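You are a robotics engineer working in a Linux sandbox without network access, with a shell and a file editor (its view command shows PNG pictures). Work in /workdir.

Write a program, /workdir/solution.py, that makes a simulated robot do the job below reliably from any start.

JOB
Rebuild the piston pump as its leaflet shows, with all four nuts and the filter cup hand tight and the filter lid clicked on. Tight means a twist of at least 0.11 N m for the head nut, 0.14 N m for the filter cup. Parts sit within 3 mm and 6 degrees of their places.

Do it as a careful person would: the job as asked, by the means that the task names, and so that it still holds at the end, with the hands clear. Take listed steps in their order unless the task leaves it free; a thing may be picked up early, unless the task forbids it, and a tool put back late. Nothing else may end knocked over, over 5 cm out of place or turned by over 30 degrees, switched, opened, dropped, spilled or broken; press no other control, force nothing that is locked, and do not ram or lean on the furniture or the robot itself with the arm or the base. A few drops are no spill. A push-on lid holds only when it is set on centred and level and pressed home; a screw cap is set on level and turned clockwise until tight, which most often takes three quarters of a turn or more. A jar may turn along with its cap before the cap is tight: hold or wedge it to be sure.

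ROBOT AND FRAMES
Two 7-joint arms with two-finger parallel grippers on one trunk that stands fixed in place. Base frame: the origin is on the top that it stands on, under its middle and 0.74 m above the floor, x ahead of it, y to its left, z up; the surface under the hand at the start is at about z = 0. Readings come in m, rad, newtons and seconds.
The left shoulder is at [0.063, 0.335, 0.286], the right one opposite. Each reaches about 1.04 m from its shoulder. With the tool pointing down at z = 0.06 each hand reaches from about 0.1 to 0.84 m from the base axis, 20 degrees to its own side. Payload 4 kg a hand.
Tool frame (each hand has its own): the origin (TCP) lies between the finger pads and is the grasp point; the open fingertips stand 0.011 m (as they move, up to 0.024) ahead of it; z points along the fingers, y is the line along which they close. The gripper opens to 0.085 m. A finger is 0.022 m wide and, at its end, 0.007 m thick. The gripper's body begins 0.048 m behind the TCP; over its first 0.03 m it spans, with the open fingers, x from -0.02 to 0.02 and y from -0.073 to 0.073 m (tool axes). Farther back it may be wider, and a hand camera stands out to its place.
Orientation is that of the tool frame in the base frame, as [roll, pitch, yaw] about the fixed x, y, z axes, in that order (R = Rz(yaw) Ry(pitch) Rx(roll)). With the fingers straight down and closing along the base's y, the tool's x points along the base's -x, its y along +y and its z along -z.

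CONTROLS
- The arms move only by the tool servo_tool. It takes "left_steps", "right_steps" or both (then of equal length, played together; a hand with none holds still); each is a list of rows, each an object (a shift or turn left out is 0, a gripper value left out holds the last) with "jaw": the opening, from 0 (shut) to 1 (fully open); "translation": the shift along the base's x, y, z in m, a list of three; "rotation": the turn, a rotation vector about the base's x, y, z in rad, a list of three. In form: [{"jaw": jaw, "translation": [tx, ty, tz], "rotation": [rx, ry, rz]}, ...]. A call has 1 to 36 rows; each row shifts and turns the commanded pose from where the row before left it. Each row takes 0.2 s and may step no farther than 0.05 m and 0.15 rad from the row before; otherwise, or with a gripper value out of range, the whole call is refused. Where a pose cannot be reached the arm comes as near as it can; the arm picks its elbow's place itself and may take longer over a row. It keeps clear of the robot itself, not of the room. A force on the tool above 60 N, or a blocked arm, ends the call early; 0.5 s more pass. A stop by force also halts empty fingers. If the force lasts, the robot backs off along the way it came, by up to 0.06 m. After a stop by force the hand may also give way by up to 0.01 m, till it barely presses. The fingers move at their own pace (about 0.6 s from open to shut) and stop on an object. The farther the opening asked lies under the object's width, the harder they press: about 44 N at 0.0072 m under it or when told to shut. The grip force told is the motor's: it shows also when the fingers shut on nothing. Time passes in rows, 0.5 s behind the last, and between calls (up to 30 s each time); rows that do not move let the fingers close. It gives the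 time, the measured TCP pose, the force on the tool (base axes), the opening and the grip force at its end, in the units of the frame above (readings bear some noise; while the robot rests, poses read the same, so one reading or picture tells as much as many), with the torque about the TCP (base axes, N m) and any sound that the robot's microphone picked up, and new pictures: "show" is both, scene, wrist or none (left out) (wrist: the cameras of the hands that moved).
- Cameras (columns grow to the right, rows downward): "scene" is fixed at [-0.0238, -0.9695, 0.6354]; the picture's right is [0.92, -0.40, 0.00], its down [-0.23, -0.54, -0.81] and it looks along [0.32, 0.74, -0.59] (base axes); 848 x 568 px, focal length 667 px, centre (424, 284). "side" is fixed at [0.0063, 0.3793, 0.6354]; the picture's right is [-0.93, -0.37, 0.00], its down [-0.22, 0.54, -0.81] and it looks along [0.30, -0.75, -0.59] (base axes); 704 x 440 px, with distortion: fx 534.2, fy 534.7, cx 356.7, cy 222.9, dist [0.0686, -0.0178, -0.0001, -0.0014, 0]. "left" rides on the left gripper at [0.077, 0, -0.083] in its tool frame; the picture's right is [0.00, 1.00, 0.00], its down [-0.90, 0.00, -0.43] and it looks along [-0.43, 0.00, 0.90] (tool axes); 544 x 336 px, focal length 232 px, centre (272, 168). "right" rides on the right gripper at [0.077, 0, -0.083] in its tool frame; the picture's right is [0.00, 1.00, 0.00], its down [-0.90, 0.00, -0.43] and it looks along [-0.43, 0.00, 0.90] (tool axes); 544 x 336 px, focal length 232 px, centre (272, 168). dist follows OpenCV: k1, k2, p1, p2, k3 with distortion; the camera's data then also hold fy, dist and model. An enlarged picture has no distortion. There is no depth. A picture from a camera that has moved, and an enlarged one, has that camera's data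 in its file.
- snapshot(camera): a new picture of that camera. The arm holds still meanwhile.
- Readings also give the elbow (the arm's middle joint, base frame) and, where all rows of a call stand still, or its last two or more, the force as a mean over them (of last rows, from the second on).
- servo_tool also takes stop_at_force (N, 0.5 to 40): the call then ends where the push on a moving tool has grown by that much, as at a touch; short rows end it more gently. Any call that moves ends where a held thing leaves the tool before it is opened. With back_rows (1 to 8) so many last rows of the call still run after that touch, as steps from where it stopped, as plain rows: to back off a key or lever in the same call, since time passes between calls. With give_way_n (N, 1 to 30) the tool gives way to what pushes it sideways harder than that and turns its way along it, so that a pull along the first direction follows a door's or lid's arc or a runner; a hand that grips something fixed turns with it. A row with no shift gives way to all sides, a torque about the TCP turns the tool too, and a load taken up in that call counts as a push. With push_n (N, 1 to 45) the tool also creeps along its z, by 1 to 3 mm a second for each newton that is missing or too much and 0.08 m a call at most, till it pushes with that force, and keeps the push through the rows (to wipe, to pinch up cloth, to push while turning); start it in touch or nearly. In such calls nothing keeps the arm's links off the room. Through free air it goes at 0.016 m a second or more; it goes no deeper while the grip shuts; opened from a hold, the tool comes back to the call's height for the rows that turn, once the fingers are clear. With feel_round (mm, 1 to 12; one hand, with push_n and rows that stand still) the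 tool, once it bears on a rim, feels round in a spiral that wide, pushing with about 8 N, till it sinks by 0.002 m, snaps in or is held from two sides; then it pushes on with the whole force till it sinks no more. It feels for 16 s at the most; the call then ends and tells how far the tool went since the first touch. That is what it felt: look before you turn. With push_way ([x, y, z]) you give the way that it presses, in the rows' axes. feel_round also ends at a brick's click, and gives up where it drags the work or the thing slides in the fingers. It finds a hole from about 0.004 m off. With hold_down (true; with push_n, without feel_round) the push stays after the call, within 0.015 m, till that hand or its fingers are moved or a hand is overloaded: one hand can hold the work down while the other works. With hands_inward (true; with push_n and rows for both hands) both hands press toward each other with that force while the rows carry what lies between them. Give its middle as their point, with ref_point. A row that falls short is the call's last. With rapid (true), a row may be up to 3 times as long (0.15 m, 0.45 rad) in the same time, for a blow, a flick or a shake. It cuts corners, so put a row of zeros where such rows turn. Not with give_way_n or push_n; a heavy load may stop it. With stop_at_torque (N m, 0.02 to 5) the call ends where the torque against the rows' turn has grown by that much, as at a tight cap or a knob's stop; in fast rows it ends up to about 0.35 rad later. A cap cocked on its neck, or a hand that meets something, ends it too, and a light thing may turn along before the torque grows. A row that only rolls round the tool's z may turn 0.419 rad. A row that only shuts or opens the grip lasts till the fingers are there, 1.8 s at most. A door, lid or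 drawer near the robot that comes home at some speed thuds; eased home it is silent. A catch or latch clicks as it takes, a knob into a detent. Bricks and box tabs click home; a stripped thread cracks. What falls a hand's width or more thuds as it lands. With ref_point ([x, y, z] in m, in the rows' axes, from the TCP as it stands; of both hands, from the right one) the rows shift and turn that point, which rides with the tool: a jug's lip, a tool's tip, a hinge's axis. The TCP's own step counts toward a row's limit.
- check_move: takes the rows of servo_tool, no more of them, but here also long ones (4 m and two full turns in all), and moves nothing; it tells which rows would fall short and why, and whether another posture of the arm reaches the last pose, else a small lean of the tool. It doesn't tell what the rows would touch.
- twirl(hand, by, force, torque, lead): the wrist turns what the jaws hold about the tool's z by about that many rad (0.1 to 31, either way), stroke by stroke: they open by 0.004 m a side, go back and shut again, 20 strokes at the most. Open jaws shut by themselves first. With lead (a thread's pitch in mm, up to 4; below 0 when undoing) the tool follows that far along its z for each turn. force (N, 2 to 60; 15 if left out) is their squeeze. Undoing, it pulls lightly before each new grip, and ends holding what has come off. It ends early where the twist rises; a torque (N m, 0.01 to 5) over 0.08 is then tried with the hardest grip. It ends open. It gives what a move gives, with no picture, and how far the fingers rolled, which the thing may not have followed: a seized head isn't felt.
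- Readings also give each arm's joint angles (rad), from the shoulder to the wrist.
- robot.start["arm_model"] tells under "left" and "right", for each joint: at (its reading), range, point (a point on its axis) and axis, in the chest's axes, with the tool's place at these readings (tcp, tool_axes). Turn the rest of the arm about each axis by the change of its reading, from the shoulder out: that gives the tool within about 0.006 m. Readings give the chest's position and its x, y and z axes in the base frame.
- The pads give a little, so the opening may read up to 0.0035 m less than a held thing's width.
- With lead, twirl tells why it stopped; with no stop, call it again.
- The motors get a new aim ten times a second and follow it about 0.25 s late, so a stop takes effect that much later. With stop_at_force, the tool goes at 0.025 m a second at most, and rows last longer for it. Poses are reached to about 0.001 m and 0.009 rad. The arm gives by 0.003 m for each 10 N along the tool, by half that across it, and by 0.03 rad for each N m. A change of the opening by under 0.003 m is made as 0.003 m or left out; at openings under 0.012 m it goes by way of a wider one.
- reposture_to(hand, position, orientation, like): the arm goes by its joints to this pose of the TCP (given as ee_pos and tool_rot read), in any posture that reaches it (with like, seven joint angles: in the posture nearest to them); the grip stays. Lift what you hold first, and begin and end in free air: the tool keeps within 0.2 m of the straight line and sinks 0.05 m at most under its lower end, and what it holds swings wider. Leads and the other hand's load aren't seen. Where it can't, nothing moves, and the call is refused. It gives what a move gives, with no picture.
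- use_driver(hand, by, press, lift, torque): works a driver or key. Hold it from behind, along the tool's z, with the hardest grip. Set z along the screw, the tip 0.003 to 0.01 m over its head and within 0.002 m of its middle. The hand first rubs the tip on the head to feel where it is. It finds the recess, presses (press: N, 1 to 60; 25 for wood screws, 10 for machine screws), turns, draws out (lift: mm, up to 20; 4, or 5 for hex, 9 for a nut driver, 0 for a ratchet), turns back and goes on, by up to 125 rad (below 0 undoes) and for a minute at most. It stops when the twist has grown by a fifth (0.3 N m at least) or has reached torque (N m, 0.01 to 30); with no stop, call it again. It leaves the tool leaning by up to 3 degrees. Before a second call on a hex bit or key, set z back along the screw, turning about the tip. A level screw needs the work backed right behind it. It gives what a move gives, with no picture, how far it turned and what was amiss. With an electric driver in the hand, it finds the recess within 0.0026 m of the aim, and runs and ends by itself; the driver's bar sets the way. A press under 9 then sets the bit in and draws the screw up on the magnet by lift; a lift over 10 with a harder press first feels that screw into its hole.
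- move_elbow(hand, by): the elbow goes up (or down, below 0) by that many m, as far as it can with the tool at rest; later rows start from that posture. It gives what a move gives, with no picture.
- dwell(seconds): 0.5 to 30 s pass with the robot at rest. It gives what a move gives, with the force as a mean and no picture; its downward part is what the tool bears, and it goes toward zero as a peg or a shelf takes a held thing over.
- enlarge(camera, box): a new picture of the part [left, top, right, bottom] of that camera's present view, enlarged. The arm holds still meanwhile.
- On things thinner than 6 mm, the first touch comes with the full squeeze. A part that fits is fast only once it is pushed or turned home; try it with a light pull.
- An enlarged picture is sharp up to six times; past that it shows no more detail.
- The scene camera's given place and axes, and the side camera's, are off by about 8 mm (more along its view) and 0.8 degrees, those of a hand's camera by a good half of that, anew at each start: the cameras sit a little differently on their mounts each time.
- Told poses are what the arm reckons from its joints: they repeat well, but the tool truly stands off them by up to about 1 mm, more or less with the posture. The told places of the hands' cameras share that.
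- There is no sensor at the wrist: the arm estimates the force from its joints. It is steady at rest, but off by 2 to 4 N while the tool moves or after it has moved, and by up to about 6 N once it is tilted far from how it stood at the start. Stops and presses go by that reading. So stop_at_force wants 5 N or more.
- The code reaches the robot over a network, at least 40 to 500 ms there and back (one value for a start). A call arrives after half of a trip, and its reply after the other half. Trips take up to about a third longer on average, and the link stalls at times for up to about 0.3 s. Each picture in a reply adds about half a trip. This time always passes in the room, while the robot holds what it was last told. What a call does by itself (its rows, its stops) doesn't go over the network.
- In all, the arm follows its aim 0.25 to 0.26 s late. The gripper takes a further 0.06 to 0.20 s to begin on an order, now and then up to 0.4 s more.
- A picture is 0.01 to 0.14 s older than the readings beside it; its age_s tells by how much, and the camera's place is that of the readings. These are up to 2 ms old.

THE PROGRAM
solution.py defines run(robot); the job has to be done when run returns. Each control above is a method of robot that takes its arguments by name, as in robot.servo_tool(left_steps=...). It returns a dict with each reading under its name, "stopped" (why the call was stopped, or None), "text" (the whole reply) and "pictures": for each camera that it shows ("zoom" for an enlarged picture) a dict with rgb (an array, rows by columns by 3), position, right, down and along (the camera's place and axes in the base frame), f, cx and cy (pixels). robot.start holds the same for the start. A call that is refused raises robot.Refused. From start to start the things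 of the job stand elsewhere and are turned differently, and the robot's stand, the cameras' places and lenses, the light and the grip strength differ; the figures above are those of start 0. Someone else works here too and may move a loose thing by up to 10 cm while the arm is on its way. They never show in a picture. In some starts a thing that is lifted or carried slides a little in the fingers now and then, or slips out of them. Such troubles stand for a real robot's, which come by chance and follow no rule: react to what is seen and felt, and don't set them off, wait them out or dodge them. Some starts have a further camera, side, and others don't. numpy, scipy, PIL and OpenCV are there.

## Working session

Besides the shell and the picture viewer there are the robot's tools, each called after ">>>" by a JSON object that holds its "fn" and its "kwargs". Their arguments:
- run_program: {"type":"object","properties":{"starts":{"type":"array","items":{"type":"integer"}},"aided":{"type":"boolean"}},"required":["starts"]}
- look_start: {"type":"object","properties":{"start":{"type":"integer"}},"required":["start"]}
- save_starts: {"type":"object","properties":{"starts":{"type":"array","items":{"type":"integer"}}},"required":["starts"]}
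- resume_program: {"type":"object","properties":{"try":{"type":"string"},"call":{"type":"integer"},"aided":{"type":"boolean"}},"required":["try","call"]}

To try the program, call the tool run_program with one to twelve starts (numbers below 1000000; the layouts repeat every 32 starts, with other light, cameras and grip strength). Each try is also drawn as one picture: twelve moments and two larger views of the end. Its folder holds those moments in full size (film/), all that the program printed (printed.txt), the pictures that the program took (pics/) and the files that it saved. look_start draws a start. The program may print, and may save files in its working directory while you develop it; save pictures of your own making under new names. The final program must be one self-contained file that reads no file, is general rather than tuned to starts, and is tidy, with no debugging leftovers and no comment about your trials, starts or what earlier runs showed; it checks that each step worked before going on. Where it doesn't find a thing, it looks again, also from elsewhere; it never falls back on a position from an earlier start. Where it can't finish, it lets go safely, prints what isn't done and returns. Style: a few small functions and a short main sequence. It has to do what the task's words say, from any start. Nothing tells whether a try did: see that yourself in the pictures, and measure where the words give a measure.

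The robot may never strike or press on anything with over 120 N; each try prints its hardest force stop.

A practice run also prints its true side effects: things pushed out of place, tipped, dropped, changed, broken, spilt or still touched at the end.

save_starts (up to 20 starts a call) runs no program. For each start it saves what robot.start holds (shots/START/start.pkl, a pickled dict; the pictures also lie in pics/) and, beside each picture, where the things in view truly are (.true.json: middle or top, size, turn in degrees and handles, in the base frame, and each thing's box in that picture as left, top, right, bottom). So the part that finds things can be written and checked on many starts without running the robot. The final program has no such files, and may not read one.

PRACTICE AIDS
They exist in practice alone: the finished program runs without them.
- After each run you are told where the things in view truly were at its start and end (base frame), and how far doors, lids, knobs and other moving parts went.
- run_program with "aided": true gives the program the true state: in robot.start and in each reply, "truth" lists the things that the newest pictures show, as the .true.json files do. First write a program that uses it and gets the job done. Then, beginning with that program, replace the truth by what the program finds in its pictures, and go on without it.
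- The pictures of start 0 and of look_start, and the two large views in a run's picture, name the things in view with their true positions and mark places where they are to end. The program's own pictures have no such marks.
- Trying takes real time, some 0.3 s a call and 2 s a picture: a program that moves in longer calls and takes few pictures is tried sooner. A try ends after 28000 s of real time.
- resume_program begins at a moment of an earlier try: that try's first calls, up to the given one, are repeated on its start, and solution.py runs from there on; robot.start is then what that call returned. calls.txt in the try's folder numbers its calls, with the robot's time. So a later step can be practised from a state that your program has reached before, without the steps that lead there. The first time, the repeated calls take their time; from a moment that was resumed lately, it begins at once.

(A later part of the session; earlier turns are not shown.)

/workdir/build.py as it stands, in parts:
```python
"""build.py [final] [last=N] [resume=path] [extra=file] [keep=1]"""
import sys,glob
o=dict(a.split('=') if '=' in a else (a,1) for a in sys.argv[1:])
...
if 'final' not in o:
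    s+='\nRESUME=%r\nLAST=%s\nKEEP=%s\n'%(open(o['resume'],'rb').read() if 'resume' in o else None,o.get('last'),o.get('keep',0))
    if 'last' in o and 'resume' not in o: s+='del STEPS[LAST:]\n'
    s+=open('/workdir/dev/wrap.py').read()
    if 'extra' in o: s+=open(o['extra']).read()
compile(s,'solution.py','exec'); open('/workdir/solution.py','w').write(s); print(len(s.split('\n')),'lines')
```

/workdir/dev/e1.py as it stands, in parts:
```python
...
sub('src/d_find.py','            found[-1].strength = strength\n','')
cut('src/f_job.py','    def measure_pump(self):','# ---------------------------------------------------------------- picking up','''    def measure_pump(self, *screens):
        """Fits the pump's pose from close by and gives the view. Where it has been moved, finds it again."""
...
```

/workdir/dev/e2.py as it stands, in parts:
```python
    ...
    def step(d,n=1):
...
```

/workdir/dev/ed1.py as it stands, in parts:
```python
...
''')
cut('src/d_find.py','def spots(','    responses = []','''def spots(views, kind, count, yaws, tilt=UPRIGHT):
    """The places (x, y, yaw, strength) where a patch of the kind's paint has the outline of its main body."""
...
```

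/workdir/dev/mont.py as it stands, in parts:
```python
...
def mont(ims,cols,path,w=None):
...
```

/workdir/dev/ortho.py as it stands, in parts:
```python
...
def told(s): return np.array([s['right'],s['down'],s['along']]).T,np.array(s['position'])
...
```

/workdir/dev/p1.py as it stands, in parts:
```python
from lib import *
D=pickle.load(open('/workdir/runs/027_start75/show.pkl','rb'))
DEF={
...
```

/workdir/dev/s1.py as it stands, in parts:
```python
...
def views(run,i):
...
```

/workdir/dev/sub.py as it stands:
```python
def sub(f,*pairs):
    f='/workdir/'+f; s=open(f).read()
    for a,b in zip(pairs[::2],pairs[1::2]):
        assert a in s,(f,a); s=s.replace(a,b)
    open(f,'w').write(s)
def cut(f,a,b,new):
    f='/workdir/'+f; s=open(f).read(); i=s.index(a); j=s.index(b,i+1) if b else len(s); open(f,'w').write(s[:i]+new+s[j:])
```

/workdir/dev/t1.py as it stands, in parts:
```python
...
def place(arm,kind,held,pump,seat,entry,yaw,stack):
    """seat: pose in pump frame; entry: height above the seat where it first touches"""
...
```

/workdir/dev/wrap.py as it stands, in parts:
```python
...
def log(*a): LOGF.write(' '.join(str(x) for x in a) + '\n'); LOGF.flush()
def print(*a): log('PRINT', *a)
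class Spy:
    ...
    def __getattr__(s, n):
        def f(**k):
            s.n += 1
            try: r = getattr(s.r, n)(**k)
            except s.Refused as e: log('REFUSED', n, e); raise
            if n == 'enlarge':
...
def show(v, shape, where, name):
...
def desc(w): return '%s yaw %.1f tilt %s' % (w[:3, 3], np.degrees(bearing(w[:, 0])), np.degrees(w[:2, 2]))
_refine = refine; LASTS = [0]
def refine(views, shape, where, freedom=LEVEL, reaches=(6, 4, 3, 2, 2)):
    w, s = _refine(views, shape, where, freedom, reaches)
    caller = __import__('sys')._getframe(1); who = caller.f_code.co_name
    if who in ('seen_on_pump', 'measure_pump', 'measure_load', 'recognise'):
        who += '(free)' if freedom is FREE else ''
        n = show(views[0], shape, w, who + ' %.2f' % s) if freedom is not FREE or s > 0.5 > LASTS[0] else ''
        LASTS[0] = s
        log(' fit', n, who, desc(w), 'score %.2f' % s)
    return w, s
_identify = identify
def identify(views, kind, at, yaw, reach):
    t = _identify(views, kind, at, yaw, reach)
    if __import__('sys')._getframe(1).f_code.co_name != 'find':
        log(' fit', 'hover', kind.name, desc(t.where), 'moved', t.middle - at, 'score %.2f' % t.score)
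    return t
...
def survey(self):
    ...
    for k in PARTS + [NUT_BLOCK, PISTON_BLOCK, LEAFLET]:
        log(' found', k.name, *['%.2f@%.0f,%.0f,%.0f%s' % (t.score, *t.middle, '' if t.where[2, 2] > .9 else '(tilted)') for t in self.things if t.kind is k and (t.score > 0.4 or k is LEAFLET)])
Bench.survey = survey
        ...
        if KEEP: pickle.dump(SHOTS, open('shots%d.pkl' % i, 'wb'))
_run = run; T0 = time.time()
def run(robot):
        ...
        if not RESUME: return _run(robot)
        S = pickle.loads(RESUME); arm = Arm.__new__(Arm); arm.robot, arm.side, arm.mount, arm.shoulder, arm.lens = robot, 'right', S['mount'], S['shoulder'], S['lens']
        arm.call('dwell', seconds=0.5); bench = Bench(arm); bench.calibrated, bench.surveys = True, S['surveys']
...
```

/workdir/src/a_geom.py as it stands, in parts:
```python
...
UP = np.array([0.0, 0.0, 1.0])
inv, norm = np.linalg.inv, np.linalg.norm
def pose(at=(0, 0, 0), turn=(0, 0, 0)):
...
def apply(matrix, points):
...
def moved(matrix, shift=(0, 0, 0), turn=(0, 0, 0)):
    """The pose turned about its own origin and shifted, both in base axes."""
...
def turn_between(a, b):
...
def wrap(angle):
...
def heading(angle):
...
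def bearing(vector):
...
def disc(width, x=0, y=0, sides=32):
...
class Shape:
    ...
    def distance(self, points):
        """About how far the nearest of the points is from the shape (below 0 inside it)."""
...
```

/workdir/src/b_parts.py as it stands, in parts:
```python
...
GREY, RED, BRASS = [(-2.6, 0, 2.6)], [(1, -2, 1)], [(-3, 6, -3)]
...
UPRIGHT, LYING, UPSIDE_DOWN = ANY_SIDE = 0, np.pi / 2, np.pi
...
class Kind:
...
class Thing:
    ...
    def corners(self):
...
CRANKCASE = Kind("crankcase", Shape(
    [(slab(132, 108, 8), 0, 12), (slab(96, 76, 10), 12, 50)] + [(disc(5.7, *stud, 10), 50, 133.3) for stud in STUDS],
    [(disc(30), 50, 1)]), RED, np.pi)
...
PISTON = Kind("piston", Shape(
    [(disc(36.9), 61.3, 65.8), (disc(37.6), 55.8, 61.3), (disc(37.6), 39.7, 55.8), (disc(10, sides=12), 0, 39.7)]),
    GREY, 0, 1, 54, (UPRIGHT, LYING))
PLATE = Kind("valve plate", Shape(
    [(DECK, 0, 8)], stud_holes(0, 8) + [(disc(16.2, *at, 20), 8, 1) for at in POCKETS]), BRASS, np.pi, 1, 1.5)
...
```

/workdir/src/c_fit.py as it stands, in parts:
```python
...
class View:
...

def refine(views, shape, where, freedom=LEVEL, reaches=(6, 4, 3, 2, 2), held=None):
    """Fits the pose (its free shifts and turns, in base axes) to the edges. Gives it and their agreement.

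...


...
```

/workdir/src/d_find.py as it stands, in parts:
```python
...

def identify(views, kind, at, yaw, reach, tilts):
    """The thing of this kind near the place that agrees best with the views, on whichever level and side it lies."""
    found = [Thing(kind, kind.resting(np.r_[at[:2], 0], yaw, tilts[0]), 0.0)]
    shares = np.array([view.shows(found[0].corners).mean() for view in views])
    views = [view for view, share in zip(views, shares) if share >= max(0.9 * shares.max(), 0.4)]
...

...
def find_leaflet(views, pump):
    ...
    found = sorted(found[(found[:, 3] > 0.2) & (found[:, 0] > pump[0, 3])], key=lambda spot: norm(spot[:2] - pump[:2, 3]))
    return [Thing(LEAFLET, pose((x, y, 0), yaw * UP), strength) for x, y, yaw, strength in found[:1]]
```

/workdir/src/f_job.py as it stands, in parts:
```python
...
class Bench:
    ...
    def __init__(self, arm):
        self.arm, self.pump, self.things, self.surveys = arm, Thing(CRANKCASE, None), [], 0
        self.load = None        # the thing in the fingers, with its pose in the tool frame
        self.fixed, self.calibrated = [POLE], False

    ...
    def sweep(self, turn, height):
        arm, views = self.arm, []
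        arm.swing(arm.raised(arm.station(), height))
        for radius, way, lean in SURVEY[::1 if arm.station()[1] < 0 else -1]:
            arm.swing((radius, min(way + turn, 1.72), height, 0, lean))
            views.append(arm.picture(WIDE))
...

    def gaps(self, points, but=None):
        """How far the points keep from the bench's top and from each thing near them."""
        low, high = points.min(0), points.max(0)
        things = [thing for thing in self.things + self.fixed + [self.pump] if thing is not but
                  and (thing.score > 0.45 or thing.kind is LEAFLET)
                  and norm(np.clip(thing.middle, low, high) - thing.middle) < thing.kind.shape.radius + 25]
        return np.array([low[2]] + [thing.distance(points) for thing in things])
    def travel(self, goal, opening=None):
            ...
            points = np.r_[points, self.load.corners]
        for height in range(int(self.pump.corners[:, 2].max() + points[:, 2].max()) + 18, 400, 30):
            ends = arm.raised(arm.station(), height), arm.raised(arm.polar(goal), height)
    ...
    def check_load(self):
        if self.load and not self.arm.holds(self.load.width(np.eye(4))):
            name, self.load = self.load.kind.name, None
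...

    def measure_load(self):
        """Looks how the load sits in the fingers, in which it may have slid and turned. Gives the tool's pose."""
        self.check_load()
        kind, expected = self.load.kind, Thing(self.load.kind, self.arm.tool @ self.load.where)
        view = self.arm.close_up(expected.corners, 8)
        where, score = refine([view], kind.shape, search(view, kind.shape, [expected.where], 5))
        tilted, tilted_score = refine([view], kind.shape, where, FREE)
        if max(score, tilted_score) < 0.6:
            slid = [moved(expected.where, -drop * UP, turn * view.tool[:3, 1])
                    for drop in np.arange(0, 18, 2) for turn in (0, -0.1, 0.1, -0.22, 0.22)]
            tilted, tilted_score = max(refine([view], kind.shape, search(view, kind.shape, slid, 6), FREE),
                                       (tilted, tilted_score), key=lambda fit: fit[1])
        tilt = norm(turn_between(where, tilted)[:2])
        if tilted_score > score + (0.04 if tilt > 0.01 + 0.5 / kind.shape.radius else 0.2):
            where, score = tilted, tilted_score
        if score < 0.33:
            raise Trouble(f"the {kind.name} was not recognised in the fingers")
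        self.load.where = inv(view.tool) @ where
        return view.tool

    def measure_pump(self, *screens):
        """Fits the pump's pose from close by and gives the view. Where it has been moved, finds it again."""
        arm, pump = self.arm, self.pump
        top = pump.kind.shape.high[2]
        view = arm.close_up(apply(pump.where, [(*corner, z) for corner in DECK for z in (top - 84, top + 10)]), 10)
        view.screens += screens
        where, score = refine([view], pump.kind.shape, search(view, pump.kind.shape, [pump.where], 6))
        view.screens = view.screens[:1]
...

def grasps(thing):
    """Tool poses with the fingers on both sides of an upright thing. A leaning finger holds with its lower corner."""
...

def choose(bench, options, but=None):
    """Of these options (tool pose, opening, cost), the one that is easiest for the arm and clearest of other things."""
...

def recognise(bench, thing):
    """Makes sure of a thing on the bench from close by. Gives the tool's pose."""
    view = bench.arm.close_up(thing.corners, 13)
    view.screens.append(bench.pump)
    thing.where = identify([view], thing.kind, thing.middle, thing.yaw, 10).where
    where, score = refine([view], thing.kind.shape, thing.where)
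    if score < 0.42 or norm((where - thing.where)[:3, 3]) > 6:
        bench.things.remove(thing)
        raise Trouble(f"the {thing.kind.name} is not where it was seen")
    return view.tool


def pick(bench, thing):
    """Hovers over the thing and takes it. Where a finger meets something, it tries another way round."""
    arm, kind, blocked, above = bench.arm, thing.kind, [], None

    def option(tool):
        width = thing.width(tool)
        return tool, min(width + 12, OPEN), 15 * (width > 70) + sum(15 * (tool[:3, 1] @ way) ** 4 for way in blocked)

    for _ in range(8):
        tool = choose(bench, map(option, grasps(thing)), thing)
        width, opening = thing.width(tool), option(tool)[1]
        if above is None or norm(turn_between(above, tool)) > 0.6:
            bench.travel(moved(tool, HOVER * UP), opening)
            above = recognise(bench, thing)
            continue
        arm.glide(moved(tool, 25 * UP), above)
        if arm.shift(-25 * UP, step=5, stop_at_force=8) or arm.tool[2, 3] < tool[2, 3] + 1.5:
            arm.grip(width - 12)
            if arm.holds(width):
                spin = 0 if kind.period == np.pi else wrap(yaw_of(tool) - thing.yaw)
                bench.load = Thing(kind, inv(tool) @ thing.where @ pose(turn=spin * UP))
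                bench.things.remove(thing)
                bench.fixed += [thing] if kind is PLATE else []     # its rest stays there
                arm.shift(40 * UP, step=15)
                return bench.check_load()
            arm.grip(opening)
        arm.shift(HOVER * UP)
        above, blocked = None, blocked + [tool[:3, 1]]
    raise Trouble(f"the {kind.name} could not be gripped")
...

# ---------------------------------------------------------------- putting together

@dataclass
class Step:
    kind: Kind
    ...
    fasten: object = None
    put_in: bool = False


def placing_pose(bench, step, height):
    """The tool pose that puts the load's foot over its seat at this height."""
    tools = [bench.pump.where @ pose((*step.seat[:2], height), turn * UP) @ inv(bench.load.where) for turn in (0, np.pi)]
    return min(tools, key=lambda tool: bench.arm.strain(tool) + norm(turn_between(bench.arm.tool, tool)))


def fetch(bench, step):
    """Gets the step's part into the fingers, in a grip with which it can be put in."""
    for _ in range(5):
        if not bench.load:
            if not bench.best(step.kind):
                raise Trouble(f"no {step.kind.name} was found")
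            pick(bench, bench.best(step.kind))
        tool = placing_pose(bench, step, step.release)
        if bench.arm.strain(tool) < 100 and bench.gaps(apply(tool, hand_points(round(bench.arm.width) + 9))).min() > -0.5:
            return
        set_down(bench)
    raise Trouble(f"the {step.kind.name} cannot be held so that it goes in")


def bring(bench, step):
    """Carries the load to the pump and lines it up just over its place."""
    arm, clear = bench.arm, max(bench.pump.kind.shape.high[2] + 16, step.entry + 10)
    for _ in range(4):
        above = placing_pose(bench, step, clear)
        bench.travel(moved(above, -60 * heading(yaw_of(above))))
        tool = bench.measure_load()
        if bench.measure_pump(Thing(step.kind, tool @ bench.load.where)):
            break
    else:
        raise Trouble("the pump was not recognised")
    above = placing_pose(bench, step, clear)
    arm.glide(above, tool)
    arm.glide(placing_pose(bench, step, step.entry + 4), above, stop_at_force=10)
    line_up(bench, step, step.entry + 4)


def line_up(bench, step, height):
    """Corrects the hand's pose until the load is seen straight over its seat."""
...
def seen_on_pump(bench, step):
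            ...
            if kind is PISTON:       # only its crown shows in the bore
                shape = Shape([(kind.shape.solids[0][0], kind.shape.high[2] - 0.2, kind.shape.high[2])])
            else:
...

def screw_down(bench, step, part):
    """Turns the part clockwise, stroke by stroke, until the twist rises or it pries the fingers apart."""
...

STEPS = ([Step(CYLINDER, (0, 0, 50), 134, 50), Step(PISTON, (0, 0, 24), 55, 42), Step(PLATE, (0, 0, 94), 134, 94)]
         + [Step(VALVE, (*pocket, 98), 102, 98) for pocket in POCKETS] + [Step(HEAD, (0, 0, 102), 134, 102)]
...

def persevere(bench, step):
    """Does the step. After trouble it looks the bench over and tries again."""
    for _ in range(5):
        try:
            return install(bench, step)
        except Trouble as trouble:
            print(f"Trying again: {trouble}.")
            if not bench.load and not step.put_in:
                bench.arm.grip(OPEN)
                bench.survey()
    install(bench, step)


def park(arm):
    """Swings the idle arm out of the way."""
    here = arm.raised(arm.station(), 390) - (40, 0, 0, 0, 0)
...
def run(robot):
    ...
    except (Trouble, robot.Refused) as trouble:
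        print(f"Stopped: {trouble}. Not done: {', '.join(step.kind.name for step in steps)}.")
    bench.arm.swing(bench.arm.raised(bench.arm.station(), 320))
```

```bash
cd /workdir/dev; cat > ed2.py <<'E'
from sub import *
F='src/f_job.py'
sub(F,
'''        self.load = None        # the thing in the fingers, with its pose in the tool frame
''','''        self.load = self.taken = None        # the thing in the fingers, and how it sat there at first (tool frame)
''',
'''        arm.swing(arm.raised(arm.station(), height))
        for radius''','''        arm.swing(arm.raised(arm.station(), height))
        arm.grip(OPEN)
        for radius''',
'''        things = [thing for thing in self.things + self.fixed + [self.pump] if thing is not but
                  and (thing.score > 0.45 or thing.kind is LEAFLET)
''','''        things = [thing for thing in self.obstacles() if thing is not but and thing.score > 0.45
''',
'''    def gaps(self''','''    def obstacles(self):
        return self.things + self.fixed + [self.pump, Thing(PULLEY, self.pump.where)]

    def gaps(self''',
'''self.arm.holds(self.load.width(np.eye(4))):''','''self.arm.holds(self.load.width(np.eye(4)), 9):''',
'top = pump.kind.shape.high[2]','top = pump.kind.shape.top',
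'''search(view, pump.kind.shape, [pump.where], 6))''','''search(view, pump.kind.shape, [pump.where], 6), FLAT)''',
'self.pump.corners[:, 2].max() + points','self.pump.kind.shape.top + points')
sub('src/d_find.py','yaw * UP), strength) for x, y, yaw, strength in found[:1]]','yaw * UP)) for x, y, yaw, _ in found[:1]]')
cut(F,'    def measure_load(','    def measure_pump','''    def measure_load(self):
        """Looks how the load sits in the fingers, in which it may have slid and turned. Gives the tool's pose."""
        self.check_load()
        load, shape = self.load, self.load.kind.shape
        view = self.arm.close_up(apply(self.arm.tool, load.corners), 8)
        view.screens.append(self.pump)
        last, held = view.tool @ load.where, view.tool @ self.taken
        where, load.score = refine([view], shape, search(view, shape, [last], 5), FREE, held=held)
        if load.score < 0.55:
            slid = [moved(held, -drop * UP, turn * view.tool[:3, 1])
                    for drop in np.arange(0, 18, 2) for turn in (0, -0.1, 0.1, -0.22, 0.22)]
            other, score = refine([view], shape, search(view, shape, slid, 2), FREE, held=held)
            if score > load.score + 0.03:
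                where, load.score = other, score
        if load.score > 0.33:
            load.where = inv(view.tool) @ where
        return view.tool

''')
cut(F,'def grasps(','def choose(','''def with_tips_at(tips, thing, across=0):
    return tips @ pose((across, 0, -fingertip(thing.width(tips))))


def upright_grasps(thing):
    """Tool poses with the fingers on both sides of the thing. A leaning finger holds with its lower corner."""
    kind = thing.kind
    for spin in np.arange(0, 6.2, min(kind.period, np.pi / 2) or np.pi / 12):
        for lean in (0, 0.12, -0.12, 0.22, -0.22, 0.3, -0.3, 0.38, -0.38, 0.46, 0.54, 0.62, 0.7):
            tips = hand_pose(apply(thing.where, (kind.tips + 5 * abs(np.sin(lean))) * UP), thing.yaw + spin, lean)
            yield with_tips_at(tips, thing, np.clip(20 * lean, -6, 6)), 0


def righting_grasps(thing):
    """Tool poses for a fallen thing. Fingers that lean far over can turn it by a quarter; others can only move it."""
    kind, middle, to_foot = thing.kind, thing.middle, bearing(-thing.where[:, 2])
    yaws = [to_foot] if thing.tilt == LYING else thing.yaw + np.arange(0, 6.2, kind.period or np.pi / 6)
    for yaw, lean in [*itertools.product(yaws, (1.0, 1.12, 0)), (yaws[0] + np.pi, 0)]:
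        room = ((thing.corners - middle) @ heading(yaw)).max() - (kind.tips if kind is PISTON else 1)
        at = middle + heading(yaw) * (min(5, room - 11.25 * np.cos(lean)) if lean else 0)
        at[2] = max(middle[2] - 6, thing.foot + 1.2 + 11.25 * np.sin(lean))
        yield with_tips_at(hand_pose(at, yaw, lean), thing), 0 if lean else 55


def grasps(thing):
    """The tool poses in which the thing can be gripped, each with a cost."""
    return righting_grasps(thing) if thing.tilt else upright_grasps(thing)


''')
cut(F,'def recognise(','# ---------------------------------------------------------------- putting','''def recognise(bench, thing):
    """Makes sure of a thing from close by. Gives the tool's pose."""
    view = bench.arm.close_up(thing.corners, 13)
    view.screens.append(bench.pump)
    if thing.foot < 20:
        thing.where = identify([view], thing.kind, thing.middle, thing.yaw, 10, thing.kind.tilts).where
    where, score = refine([view], thing.kind.shape, thing.where)
    if score < 0.42 or norm((where - thing.where)[:3, 3]) > 6:
        bench.things.remove(thing)
        raise Trouble(f"the {thing.kind.name} is not where it was seen")
    return view.tool


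def as_gripped(thing, tool):
    """The thing's pose in the tool frame, once the fingers have centred it and turned it square to them."""
    held = inv(tool) @ thing.where
    spin = bearing(held[1]) - np.pi / 2
    held = held @ pose(turn=(wrap(4 * spin) / 4 if thing.kind.period == np.pi else spin) * UP)
    return moved(held, (0, -apply(held, thing.kind.shape.middle)[1], 0))


def pick(bench, thing):
    """Hovers over the thing and takes it. Where a finger meets something, it tries another way round."""
    arm, kind, blocked, above = bench.arm, thing.kind, [], None

    def option(tool, cost=0):
        cost += 15 * (thing.width(tool) > 70) + sum(15 * (tool[:3, 1] @ way) ** 4 for way in blocked)
        return tool, min(thing.width(tool) + 12, OPEN), cost

    for _ in range(8):
        tool = choose(bench, itertools.starmap(option, grasps(thing)), thing)
        width, opening = thing.width(tool), option(tool)[1]
        if above is None or norm(turn_between(above, tool)) > 0.6:
            bench.travel(moved(tool, HOVER * UP), opening)
            above = recognise(bench, thing)
            continue
        arm.glide(moved(tool, 25 * UP), above)
        if arm.shift(-25 * UP, step=5, stop_at_force=8) or arm.tool[2, 3] < tool[2, 3] + 1.5:
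            arm.grip(width - 12)
            if arm.holds(width):
                bench.taken = as_gripped(thing, arm.tool)
                bench.load = Thing(kind, bench.taken)
                bench.things.remove(thing)
                bench.fixed += [thing] if kind is PLATE and 8 < thing.foot < 20 else []     # its rest stays there
                arm.shift(40 * UP, step=15)
                return bench.check_load()
            arm.grip(opening)
        arm.shift(HOVER * UP)
        above, blocked = None, blocked + [tool[:3, 1]]
    raise Trouble(f"the {kind.name} could not be gripped")


def free_spots(bench):
    """The places round the pump that have most room and are easy to reach."""
    grid = bench.pump.where[:3, 3] * (1, 1, 0) + list(itertools.product(range(-200, 141, 20), range(-260, 261, 20), [0]))
    grid = [at for at in grid if 300 < norm((at - bench.arm.shoulder)[:2]) < 540]
    things = [thing for thing in bench.obstacles() if thing.score > 0.3]
    return sorted(grid, key=lambda at: -min(thing.distance([at + 5 * UP]) for thing in things))[:8]


def ways_to_lay(bench):
    """Options for putting the load on a free spot: upright if the grip allows, else so that it can be righted next."""
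    arm, load = bench.arm, bench.load
    upright = np.arctan2(load.where[0, 2], -load.where[2, 2])
    for (rank, at), yaw, tilt in itertools.product(enumerate(free_spots(bench)), np.arange(12) * np.pi / 6,
                                                   np.array([0, 1, -1, 2]) * LYING):
        tool = hand_pose((0, 0, 0), yaw, wrap(tilt - upright))
        laid = Thing(load.kind, tool @ load.where)
        tool = moved(tool, at - (*laid.middle[:2], laid.foot))
        laid.where = tool @ load.where
        if abs(lean_of(tool)) < 0.75 and (tilt or load.kind is not PISTON):
            next_grasp = min(arm.strain(grasp) + cost for grasp, cost in grasps(laid)) - 30 if tilt else 0
            yield tool, arm.width + 9, rank + 12 * abs(tilt) + next_grasp


def set_down(bench):
    """Puts the load on the bench, so that it can be gripped anew."""
    arm, load = bench.arm, bench.load
    bench.measure_load()
    bench.travel(moved(choose(bench, ways_to_lay(bench)), 25 * UP))
    laid = Thing(load.kind, bench.measure_load() @ load.where)
    arm.shift(-(laid.foot + 3) * UP, step=2, stop_at_force=9)
    bench.check_load()
    bench.things.append(Thing(load.kind, arm.tool @ load.where))
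    bench.release()
    arm.shift(HOVER * UP, step=10)


''')
cut(F,'    put_in: bool','def line_up(','''    put_in: bool = False
    turn: float = 0         # how the part is turned on its seat


def placing_pose(bench, step, height, turn=None):
    """The tool pose that puts the load's foot over its seat at this height."""
    seat = pose((*step.seat[:2], height), (step.turn if turn is None else turn) * UP)
    return bench.pump.where @ seat @ inv(bench.load.where)


def ways_to_place(bench, step):
    """Options for putting the load in. A part that has just been righted is stood up and looked at first."""
    for quarter in range(0, 4, 2 if step.kind.period == np.pi else 1):
        tool = placing_pose(bench, step, step.release, quarter * np.pi / 2)
        if (-0.7 if step.kind is PISTON else -0.42) < lean_of(tool) < 0.8:
            yield tool, bench.arm.width + 9, 20 * (quarter % 2)


def fetch(bench, step):
    """Gets the step's part into the fingers, in a grip with which it can be put in."""
    for _ in range(7):
        if not bench.load:
            if not bench.best(step.kind):
                raise Trouble(f"no {step.kind.name} was found")
            pick(bench, bench.best(step.kind))
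        try:
            tool = choose(bench, ways_to_place(bench, step))
            step.turn = round(bearing((inv(bench.pump.where) @ tool @ bench.load.where)[:, 0]) / LYING) * LYING
            return
        except Trouble:
            set_down(bench)
    raise Trouble(f"the {step.kind.name} cannot be held so that it goes in")


def bring(bench, step):
    """Carries the load to the pump and lines it up just over its place."""
    arm, clear = bench.arm, max(bench.pump.kind.shape.top + 16, step.entry + 10)
    for _ in range(4):
        above = placing_pose(bench, step, clear)
        bench.travel(moved(above, -50 * heading(yaw_of(above))))
        tool = bench.measure_load()
        if bench.load.score < 0.33:
            raise Trouble(f"the {step.kind.name} was not recognised in the fingers")
        if bench.measure_pump(Thing(step.kind, tool @ bench.load.where)):
            break
    else:
        raise Trouble("the pump was not recognised")
    above = placing_pose(bench, step, clear)
    arm.glide(above, tool)
    arm.glide(placing_pose(bench, step, step.entry + 4), above, stop_at_force=10)
    line_up(bench, step, step.entry + 4)


''')
sub(F,'kind.shape.high[2] - 0.2, kind.shape.high[2])])','kind.shape.top - 0.2, kind.shape.top)])',
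'Step(PISTON, (0, 0, 24), 55, 42)','Step(PISTON, (0, 0, 24), 55, 44)',
'''        bring(bench, step)
        lower''','''        bring(bench, step)
        bench.arm.heard = ""
        lower''')
cut(F,'def screw_down(','STEPS = ','''def stroke(arm, kind, pitch, free):
    """Turns the gripped part clockwise as far as the wrist goes: the free turn in one go, then bit by bit.

    Tells whether it is tight. The cup then stops the turn again and again; a nut's corners pry the fingers apart.
    """
    narrowest, stops = arm.width, 0
    options = {} if kind is NUT else {"stop_at_torque": 0.35}
    while (room := arm.station()[3] - (FIRST_ROLL - STROKE)) > 0.15:
        turn = min(room, max(free, np.pi / 6))
        stops = 0 if arm.shift(-(free > 0) * turn * pitch * UP, -turn * UP, swing=0.21, **options) else stops + 1
        free -= room - (arm.station()[3] - (FIRST_ROLL - STROKE))
        narrowest = min(narrowest, arm.width)
        if stops == 3 or (kind is NUT and arm.width > narrowest + 0.95):
            return True
    return False


def screw_down(bench, step, part):
    """Screws the part down, stroke by stroke, until it is tight."""
    arm, kind, size = bench.arm, step.kind, part.width(part.where)
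    pitch, tips = (1 / (2 * np.pi), 9) if kind is NUT else (1.5 / (2 * np.pi), 15)      # pitch per rad
    foot = np.clip(part.foot + 1.5, step.seat[2], step.release)
    free = (foot - step.seat[2]) / pitch - 1.2
    radius, way = arm.polar(hand_pose(part.middle, 0))[:2]
    roll = FIRST_ROLL - (way + FIRST_ROLL - part.yaw) % (kind.period or 0.01)
    station = np.array([radius, way, foot + tips + fingertip(size), roll, 0])
    arm.swing(arm.raised(station, arm.tool[2, 3]), opening=size + 12)
    arm.swing(station, stop_at_force=12)
    for _ in range(int(free / STROKE) + 5):
        arm.grip(size - 12)
        if not arm.holds(size):
            arm.grip(size + 12)
            raise Trouble(f"the {kind.name} could not be gripped for turning")
        tight = stroke(arm, kind, pitch, free)
        arm.grip(size + 12)
        if tight:
            return
        arm.shift(0 * UP, STROKE * UP, swing=0.21)
        free, roll = free - (roll - FIRST_ROLL + STROKE), FIRST_ROLL
    raise Trouble(f"the {kind.name} does not get tight")


def press_home(bench, step, part):
    """Presses on the lid's middle with the shut fingertips until it has clicked."""
    arm = bench.arm
    top = apply(part.where, (0, 0, 18))
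    bench.travel(hand_pose(top + (fingertip(0) + 12) * UP, yaw_of(arm.tool)), 0)
    for force in (32, 40):
        arm.shift(-30 * UP, step=1.6, stop_at_force=force)
        arm.shift(15 * UP, step=5)
        if "snap" in arm.heard:
            return
    raise Trouble("the lid did not click")


''')
sub(F,'''@dataclass
class Step:''','''FIRST_ROLL, STROKE = 2.6, 5 * np.pi / 3       # after such a stroke back, the fingers meet a nut's flats again


@dataclass
class Step:''')
cut(F,'def persevere(','def park','''def persevere(bench, step):
    """Does the step. After trouble it looks the bench over and tries again, in the end with a new grip."""
    for attempt in range(7):
        try:
            if attempt > 1 and bench.load:
                set_down(bench)
            if attempt and not bench.load and not step.put_in:
                bench.survey()
            return install(bench, step)
        except Trouble as trouble:
            print(f"Trouble: {trouble}.")
    raise Trouble(f"the {step.kind.name} could not be fitted")


''')
sub(F,'''for step in steps)}.")
''','''for step in steps)}.")
        if bench.load:
            with contextlib.suppress(Trouble, robot.Refused):
                set_down(bench)
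''')
sub('dev/wrap.py',
'''def refine(views, shape, where, freedom=LEVEL, reaches=(6, 4, 3, 2, 2)):
    w, s = _refine(views, shape, where, freedom, reaches)''','''def refine(views, shape, where, freedom=LEVEL, reaches=(6, 4, 3, 2, 2), held=None):
    w, s = _refine(views, shape, where, freedom, reaches, held)''',
'''        who += '(free)' if freedom is FREE else ''
        n = show(views[0], shape, w, who + ' %.2f' % s) if freedom is not FREE or s > 0.5 > LASTS[0] else ''
        LASTS[0] = s
        log(' fit', n, who, desc(w), 'score %.2f' % s)''','''        n = show(views[0], shape, w, who + ' %.2f' % s)
        log(' fit', n, who, desc(w), 'score %.2f' % s, '' if held is None else 'off %s' % (apply(w, shape.middle) - apply(held, shape.middle)))''',
'''def identify(views, kind, at, yaw, reach):
    t = _identify(views, kind, at, yaw, reach)
    if __import__('sys')._getframe(1).f_code.co_name != 'find':
        log(' fit', 'hover', kind.name, desc(t.where), 'moved', t.middle - at, 'score %.2f' % t.score)''','''def identify(views, kind, at, yaw, reach, tilts):
    t = _identify(views, kind, at, yaw, reach, tilts)
    if __import__('sys')._getframe(1).f_code.co_name != 'find':
        log(' fit', 'hover', kind.name, desc(t.where), 'moved', t.middle - at, 'score %.2f' % t.score, 'SIDE %d' % (t.tilt / LYING), ['%.2f' % _identify(views, kind, at, yaw, reach, [k]).score for k in tilts if len(tilts) > 1])''',
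"""'' if t.where[2, 2] > .9 else '(tilted)'""","""['', '(L)', '(D)'][round(t.tilt / LYING)]""",
'''            s.n += 1
''','''            s.n += 1
            if time.time() - T0 > LIMIT: raise TimeoutError('real time limit')
''',
"arm.robot, arm.side, arm.mount,","arm.heard = ''; arm.robot, arm.side, arm.mount,",
'''_run = run;''','''if NOSCREW:
    for _s in [s for s in STEPS if s.kind is NUT][NOSCREW - 1:]: _s.fasten, _s.seat = None, (*_s.seat[:2], 128)
_run = run;''')
sub('build.py',"KEEP=%s\\n'%(","KEEP=%s\\nNOSCREW=%s\\nLIMIT=%s\\n'%(","o.get('keep',0))","o.get('keep',0),o.get('noscrew',0),o.get('limit',3000))")
E
python ed2.py; cd ..; python build.py; cd dev; python - <<'E'
from lib import *
for lean in (0,1.0,-.4):
    t=hand_pose((0,0,30),0.7,lean); th=Thing(VALVE,pose()); h=as_gripped(th,t)
    print(lean,lean_of(t),np.arctan2(h[0,2],-h[2,2]), h[:3,1])
for k in PARTS+[CRANKCASE]: print(k.name,k.shape.middle,k.shape.radius,len(k.shape.edges))
E
```

```text
1234 lines
0 0.0 5.737415668207567e-33 [-0.  1.  0.]
1.0 1.0 1.0 [0. 1. 0.]
-0.4 -0.4 -0.4000000000000001 [-0.  1.  0.]
finned cylinder [ 0.  0. 22.] 50.80354318352215 520
piston [-0.   -0.   49.47] 49.72530612897936 716
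valve plate [0. 0. 4.] 45.967379738244816 404
disc valve [-0.   -0.    7.39] 10.133004007711747 936
cylinder head [-0.   -0.   10.59] 47.00242324936901 552
head nut [-0.    0.    7.99] 10.906748547357163 418
filter cup [-0.  0. 15.] 29.154759474226505 880
pleated filter [-0.  0. 13.] 24.54159734002659 1248
filter lid [ 0.   -0.    7.25] 29.407694571319258 608
crankcase [ 0.   -0.   23.04] 116.74435038570005 1064
```

```bash
cd /workdir/dev; python - <<'E'
from sub import *
sub('src/f_job.py','wrap(tilt - upright)','wrap(upright + tilt)')
E
cat > f1.py <<'E'
from lib import *
def run_find(f):
    D=pickle.load(open(f,'rb')); V=[View(s,D['mount']) for s in D['shots']]
    for v in V:
        v.tool=v.told@inv(CAMERA); v.screens.append(Thing(Kind('f',fingers(85),GREY),v.tool))
    t=time.time(); pump=find(V,[CRANKCASE])[0]; lf=find_leaflet(V,pump.where)
    for v in V: v.screens+=lf+[pump,POLE]
    th=find(V,PARTS); print(f.split('/')[-2:], 'pump %.2f'%pump.score,'t %.0f'%(time.time()-t))
    for k in PARTS:
        print('   ',k.name[-6:],*['%.2f@%.0f,%.0f,%.0f%s'%(t.score,*t.middle,['','(L)','(D)'][round(t.tilt/LYING)]) for t in th if t.kind is k and t.score>0.38 and t.middle[1]-pump.middle[1]<355],end=' |')
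    print()
for f in sys.argv[1:]: run_find(f)
E
python f1.py ../runs/025_start{66,69,72}/survey1.pkl > /tmp/a.txt & python f1.py ../runs/025_start{74,75,67}/survey1.pkl ../runs/025_start67/survey2.pkl; wait; cat /tmp/a.txt
```

```text
['025_start74', 'survey1.pkl'] pump 0.67 t 28
    linder 0.87@138,-17,22 |    piston 0.72@447,31,49 |     plate 0.66@378,51,16 |     valve 0.72@300,-194,7 0.72@324,11,7 |    r head 0.63@95,101,11 |    ad nut 0.78@484,-232,8 0.76@195,-63,8 0.75@209,-127,8 0.72@129,-99,8 0.46@692,125,19(L) 0.41@632,117,7(L) 0.40@581,-856,7(L) |    er cup 0.72@444,-62,15 0.41@90,124,36(L) |    filter 0.81@85,-202,13 |    er lid 0.80@463,-362,7 |
['025_start75', 'survey1.pkl'] pump 0.61 t 32
    linder 0.68@405,-94,22 |    piston 0.55@301,125,49 |     plate 0.69@218,90,16 |     valve 0.64@98,-32,7 0.46@117,-206,7 0.38@189,110,8(L) |    r head 0.55@186,-115,11 |    ad nut 0.70@418,-279,8 0.69@187,-383,8 0.68@146,-43,8 0.63@111,-159,8 0.52@21,-303,8 0.42@551,177,7(L) 0.42@81,-278,8 0.38@661,229,19(L) |    er cup 0.48@348,-218,15 0.41@697,-673,36(L) |    filter 0.67@256,-364,13 |    er lid 0.71@370,-334,7 |
['025_start67', 'survey1.pkl'] pump 0.69 t 28
    linder 0.75@408,-83,22 |    piston 0.63@421,83,49 |     plate 0.76@261,86,16 |     valve 0.71@147,-381,7 0.68@145,16,7 0.45@44,-402,19(L) 0.43@3,-395,8(L) 0.41@82,-278,8(L) 0.39@15,-422,8(L) |    r head 0.65@73,135,11 |    ad nut 0.78@425,-349,8 0.76@375,-381,8 0.76@407,-276,8 0.71@430,-152,8 0.53@666,115,19 0.51@669,129,7(L) 0.50@57,-272,7(L) 0.46@687,149,8 0.44@684,220,19(L) 0.42@71,-273,19 0.40@-116,-401,7(L) 0.40@664,228,19(L) |    er cup 0.65@417,9,15 |    filter 0.74@364,-197,13 |    er lid 0.80@290,-369,7 |
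['025_start67', 'survey2.pkl'] pump 0.58 t 26
    linder |    piston 0.49@365,141,49 0.44@407,26,61 0.41@92,145,61 |     plate 0.87@260,86,16 |     valve 0.81@146,-382,7 0.55@145,16,7 0.55@83,-277,8(L) 0.51@-16,-402,19(L) 0.38@13,-430,19(L) |    r head 0.67@74,135,11 |    ad nut 0.82@430,-152,8 0.77@407,-276,8 0.75@374,-381,8 0.75@425,-349,8 0.61@582,223,8 0.40@37,167,8 0.38@396,-15,19 |    er cup 0.66@418,9,15 0.58@653,-768,25(L) 0.52@334,-54,36(L) 0.45@617,-768,36(L) |    filter 0.81@364,-197,13 |    er lid 0.82@290,-370,7 |
['025_start66', 'survey1.pkl'] pump 0.71 t 26
    linder 0.91@271,56,22 |    piston 0.56@540,170,49 0.49@269,60,49 |     plate 0.74@372,37,16 |     valve 0.71@299,-433,7 0.59@143,35,7 0.45@139,-322,19(L) 0.39@142,-340,19(L) |    r head 0.69@459,-3,11 |    ad nut 0.77@196,-142,8 0.77@153,-409,8 0.76@491,-172,8 0.75@254,-88,8 0.50@46,-286,19 0.44@636,-456,7(L) 0.44@67,-273,7(L) 0.43@630,137,19(L) 0.43@712,154,19(L) |    er cup 0.80@461,-250,15 0.42@656,-463,25(L) |    filter 0.77@380,-280,13 |    er lid 0.88@376,-409,7 |
['025_start69', 'survey1.pkl'] pump 0.61 t 29
    linder 0.73@449,-345,22 |    piston 0.49@225,-151,49 |     plate 0.64@371,-31,16 |     valve 0.60@221,-86,7 0.58@366,-313,7 |    r head 0.56@158,1,11 |    ad nut 0.70@338,-444,8 0.70@306,-75,8 0.68@246,-264,8 0.65@313,-537,8 0.50@20,-304,8 |    er cup 0.49@154,-146,15 |    filter 0.70@490,-485,13 |    er lid 0.76@394,-501,7 |
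['025_start72', 'survey1.pkl'] pump 0.64 t 27
    linder 0.74@85,-128,22 |    piston 0.53@155,6,49 |     plate 0.66@409,36,16 |     valve 0.67@445,-224,7 0.61@378,-78,7 |    r head 0.65@205,142,11 |    ad nut 0.72@137,-248,8 0.70@388,-276,8 0.69@225,-381,8 0.68@177,-147,8 0.54@679,213,19 0.50@69,-283,19(L) 0.43@551,160,7(L) 0.43@72,-293,8 0.39@-115,-402,19 |    er cup 0.64@223,146,36(L) 0.63@202,161,25(L) 0.57@352,-204,15 |    filter 0.69@419,-130,13 |    er lid 0.80@324,-327,7 |
```

```bash
cd /workdir/dev; cat > f2.py <<'E'
from lib import *
D=pickle.load(open('../runs/025_start67/survey2.pkl','rb')); V=[View(s,D['mount']) for s in D['shots']]
ims=[]
for p,r in (((376,129,19),60),((50,-335,10),150)):
  for v in V:
    p=np.array(p,float)
    if v.shows(p[None],-60 if r>100 else 10)[0]:
        x,y=v.project(p); h=r*v.scale(p); k=200/h
        ims.append(cv2.warpAffine(v.rgb.astype(np.uint8),np.array([[k,0,200-k*x],[0,k,200-k*y]]),(400,400),flags=cv2.INTER_CUBIC))
mont(ims,5,'/tmp/m.jpg',320)
print(pickle.load(open('../runs/025_start67/state1.pkl','rb'))['shoulder'])
E
python f2.py
```

```text
[  59.8 -329.9  285.8]
```

View /tmp/m.jpg

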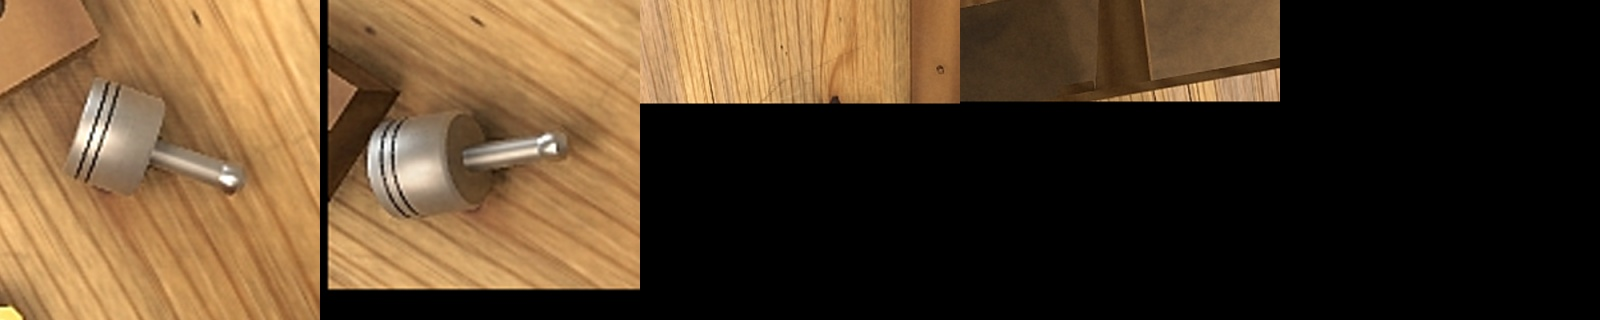

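```bash
cd /workdir/dev; cat > f2.py <<'E'
from lib import *
D=pickle.load(open('../runs/025_start67/survey2.pkl','rb')); V=[View(s,D['mount']) for s in D['shots']]
for v in V:
    v.tool=v.told@inv(CAMERA); v.screens.append(Thing(Kind('f',fingers(85),GREY),v.tool))
print(spots(V,PISTON,14,np.zeros(1),LYING))
for tl in (UPRIGHT,LYING):
    t=identify(V,PISTON,(366,138),0,12,[tl]); print(t.middle,t.score,t.where[:3,2])
ims=[]
for v in V:
    im=v.rgb.astype(np.uint8).copy()
    for r in (70,100):
        P=np.c_[disc(2*r,59.8,-329.9,64),np.zeros(64)]
        for p in v.project(P[v.shows(P)]): cv2.circle(im,tuple(p.astype(int).tolist()),3,(0,255,0),-1)
    for p in v.edges(PISTON.shape,t.where)[1]: cv2.circle(im,tuple(p.astype(int).tolist()),1,(0,0,255),-1)
    ims.append(im)
mont(ims,4,'/tmp/m.jpg',480)
E
python f2.py
```

```text
[[ 364.    146.      0.      0.69]
 [  62.    152.      0.      0.64]
 [ 416.     10.      0.      0.61]
 [  98.    136.      0.      0.58]
 [ 510.   -842.      0.      0.48]
 [ 340.    -52.      0.      0.47]
 [ 286.   -368.      0.      0.47]
 [ 262.    112.      0.      0.47]
 [ 658.   -760.      0.      0.46]
 [ 620.    248.      0.      0.45]
 [-104.     18.      0.      0.45]
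 [ 700.    124.      0.      0.45]
 [ 584.    216.      0.      0.44]
 [ 544.   -842.      0.      0.44]]
[365.21 140.84  49.47] 0.34235340585269947 [0. 0. 1.]
[366.5 142.7  18.8] 0.4265601291031486 [-0.7   0.72  0.  ]
```

View /tmp/m.jpg

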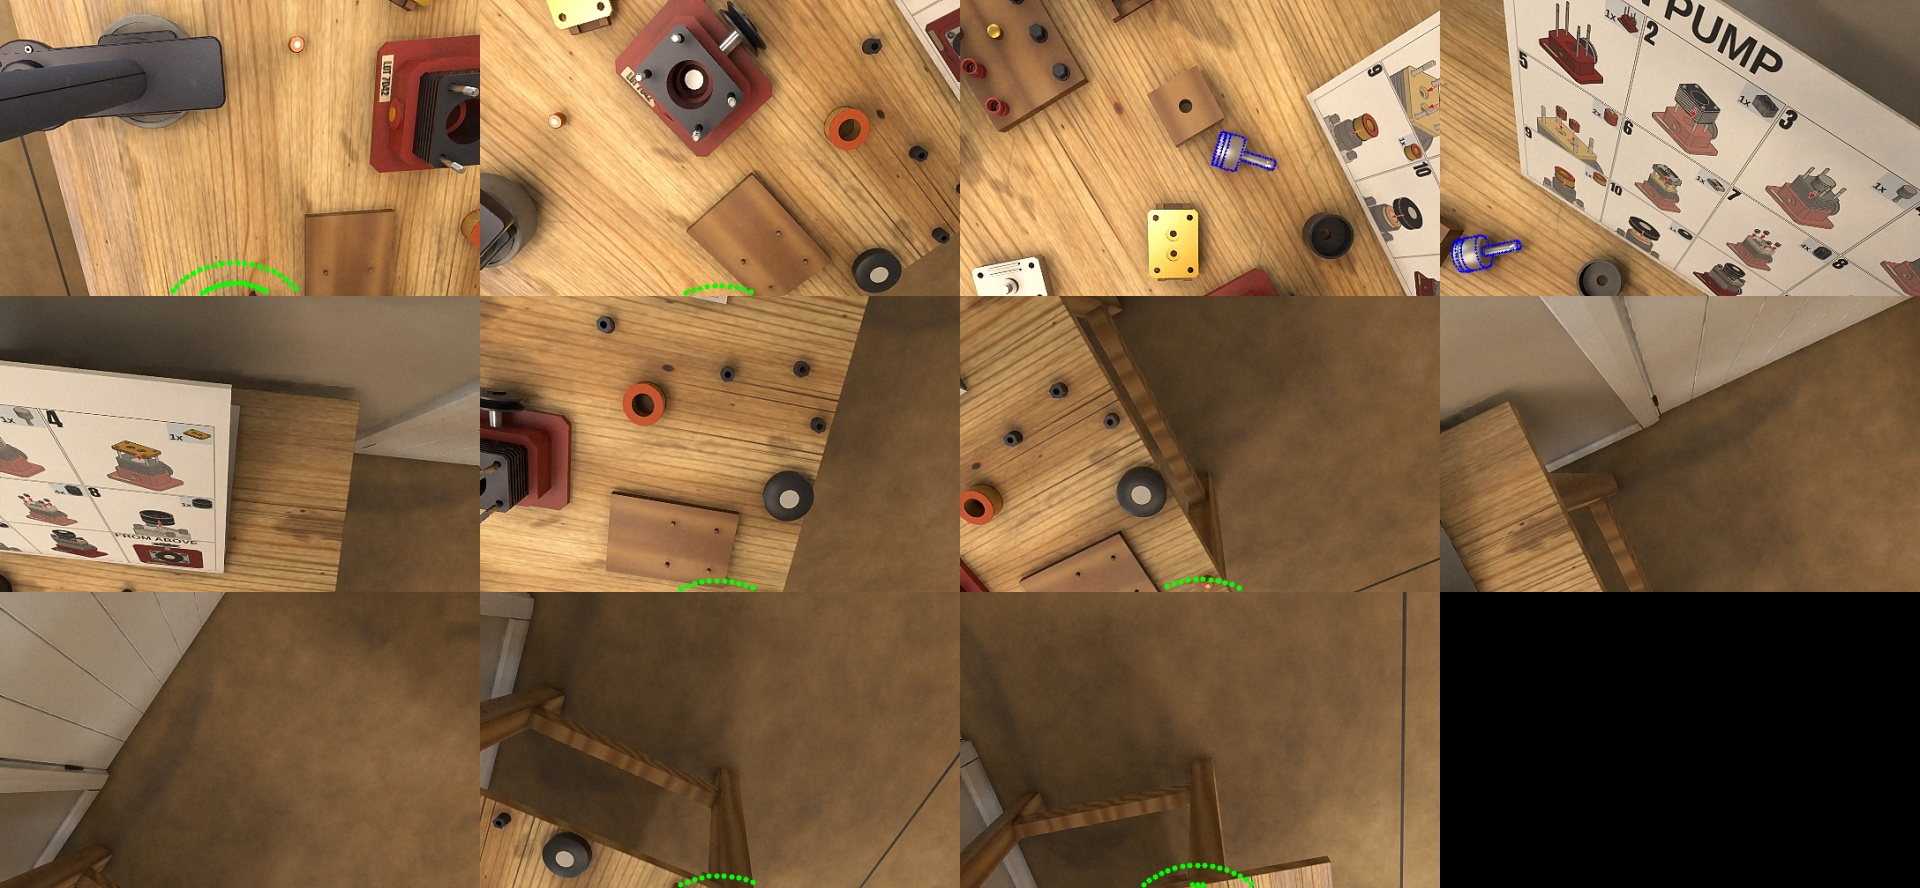

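```bash
cd /workdir/dev; cat > p2.py <<'E'
from lib import *
D=pickle.load(open('/workdir/runs/027_start75/show.pkl','rb'))
ims=[]
for n,tilt,p,tool,lw in D['out']:
    if n!='piston': continue
    v=View(p,D['mount'] if tilt=='right' else np.eye(4)); w=tool@lw; sh=PISTON.shape
    v.screens.append(Thing(Kind('f',fingers(37),GREY),tool))
    w,s=max((refine([v],sh,moved(w,(dx,0,dz)),(1,0,1,0,0,0),(8,6,4,3,2)) for dx in range(-8,9,4) for dz in range(-8,9,4)),key=lambda f:f[1]); print(s)
    im=v.rgb.astype(np.uint8).copy(); px=v.edges(sh,w)[1]; c=px.mean(0); h=np.abs(px-c).max()*1.2; k=300/h
    im=cv2.warpAffine((255*(im/255.)**0.7).astype(np.uint8),np.array([[k,0,300-k*c[0]],[0,k,300-k*c[1]]]),(600,600),flags=cv2.INTER_CUBIC)
    for p in ((px-c)*k+300)[::2]: cv2.circle(im,tuple((p*16).round().astype(int).tolist()),18,(0,255,0),-1,cv2.LINE_AA,4)
    ims.append(im)
mont(ims[:3],3,'/tmp/m.jpg',600)
E
python p2.py
```

```text
Traceback (most recent call last):
  File "/workdir/dev/p2.py", line 13, in <module>
    mont(ims[:3],3,'/tmp/m.jpg',600)
    ~~~~^^^^^^^^^^^^^^^^^^^^^^^^^^^^
  File "/workdir/dev/mont.py", line 4, in mont
    H=max(i.shape[0] for i in ims);W=max(i.shape[1] for i in ims)
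ValueError: max() iterable argument is empty
```

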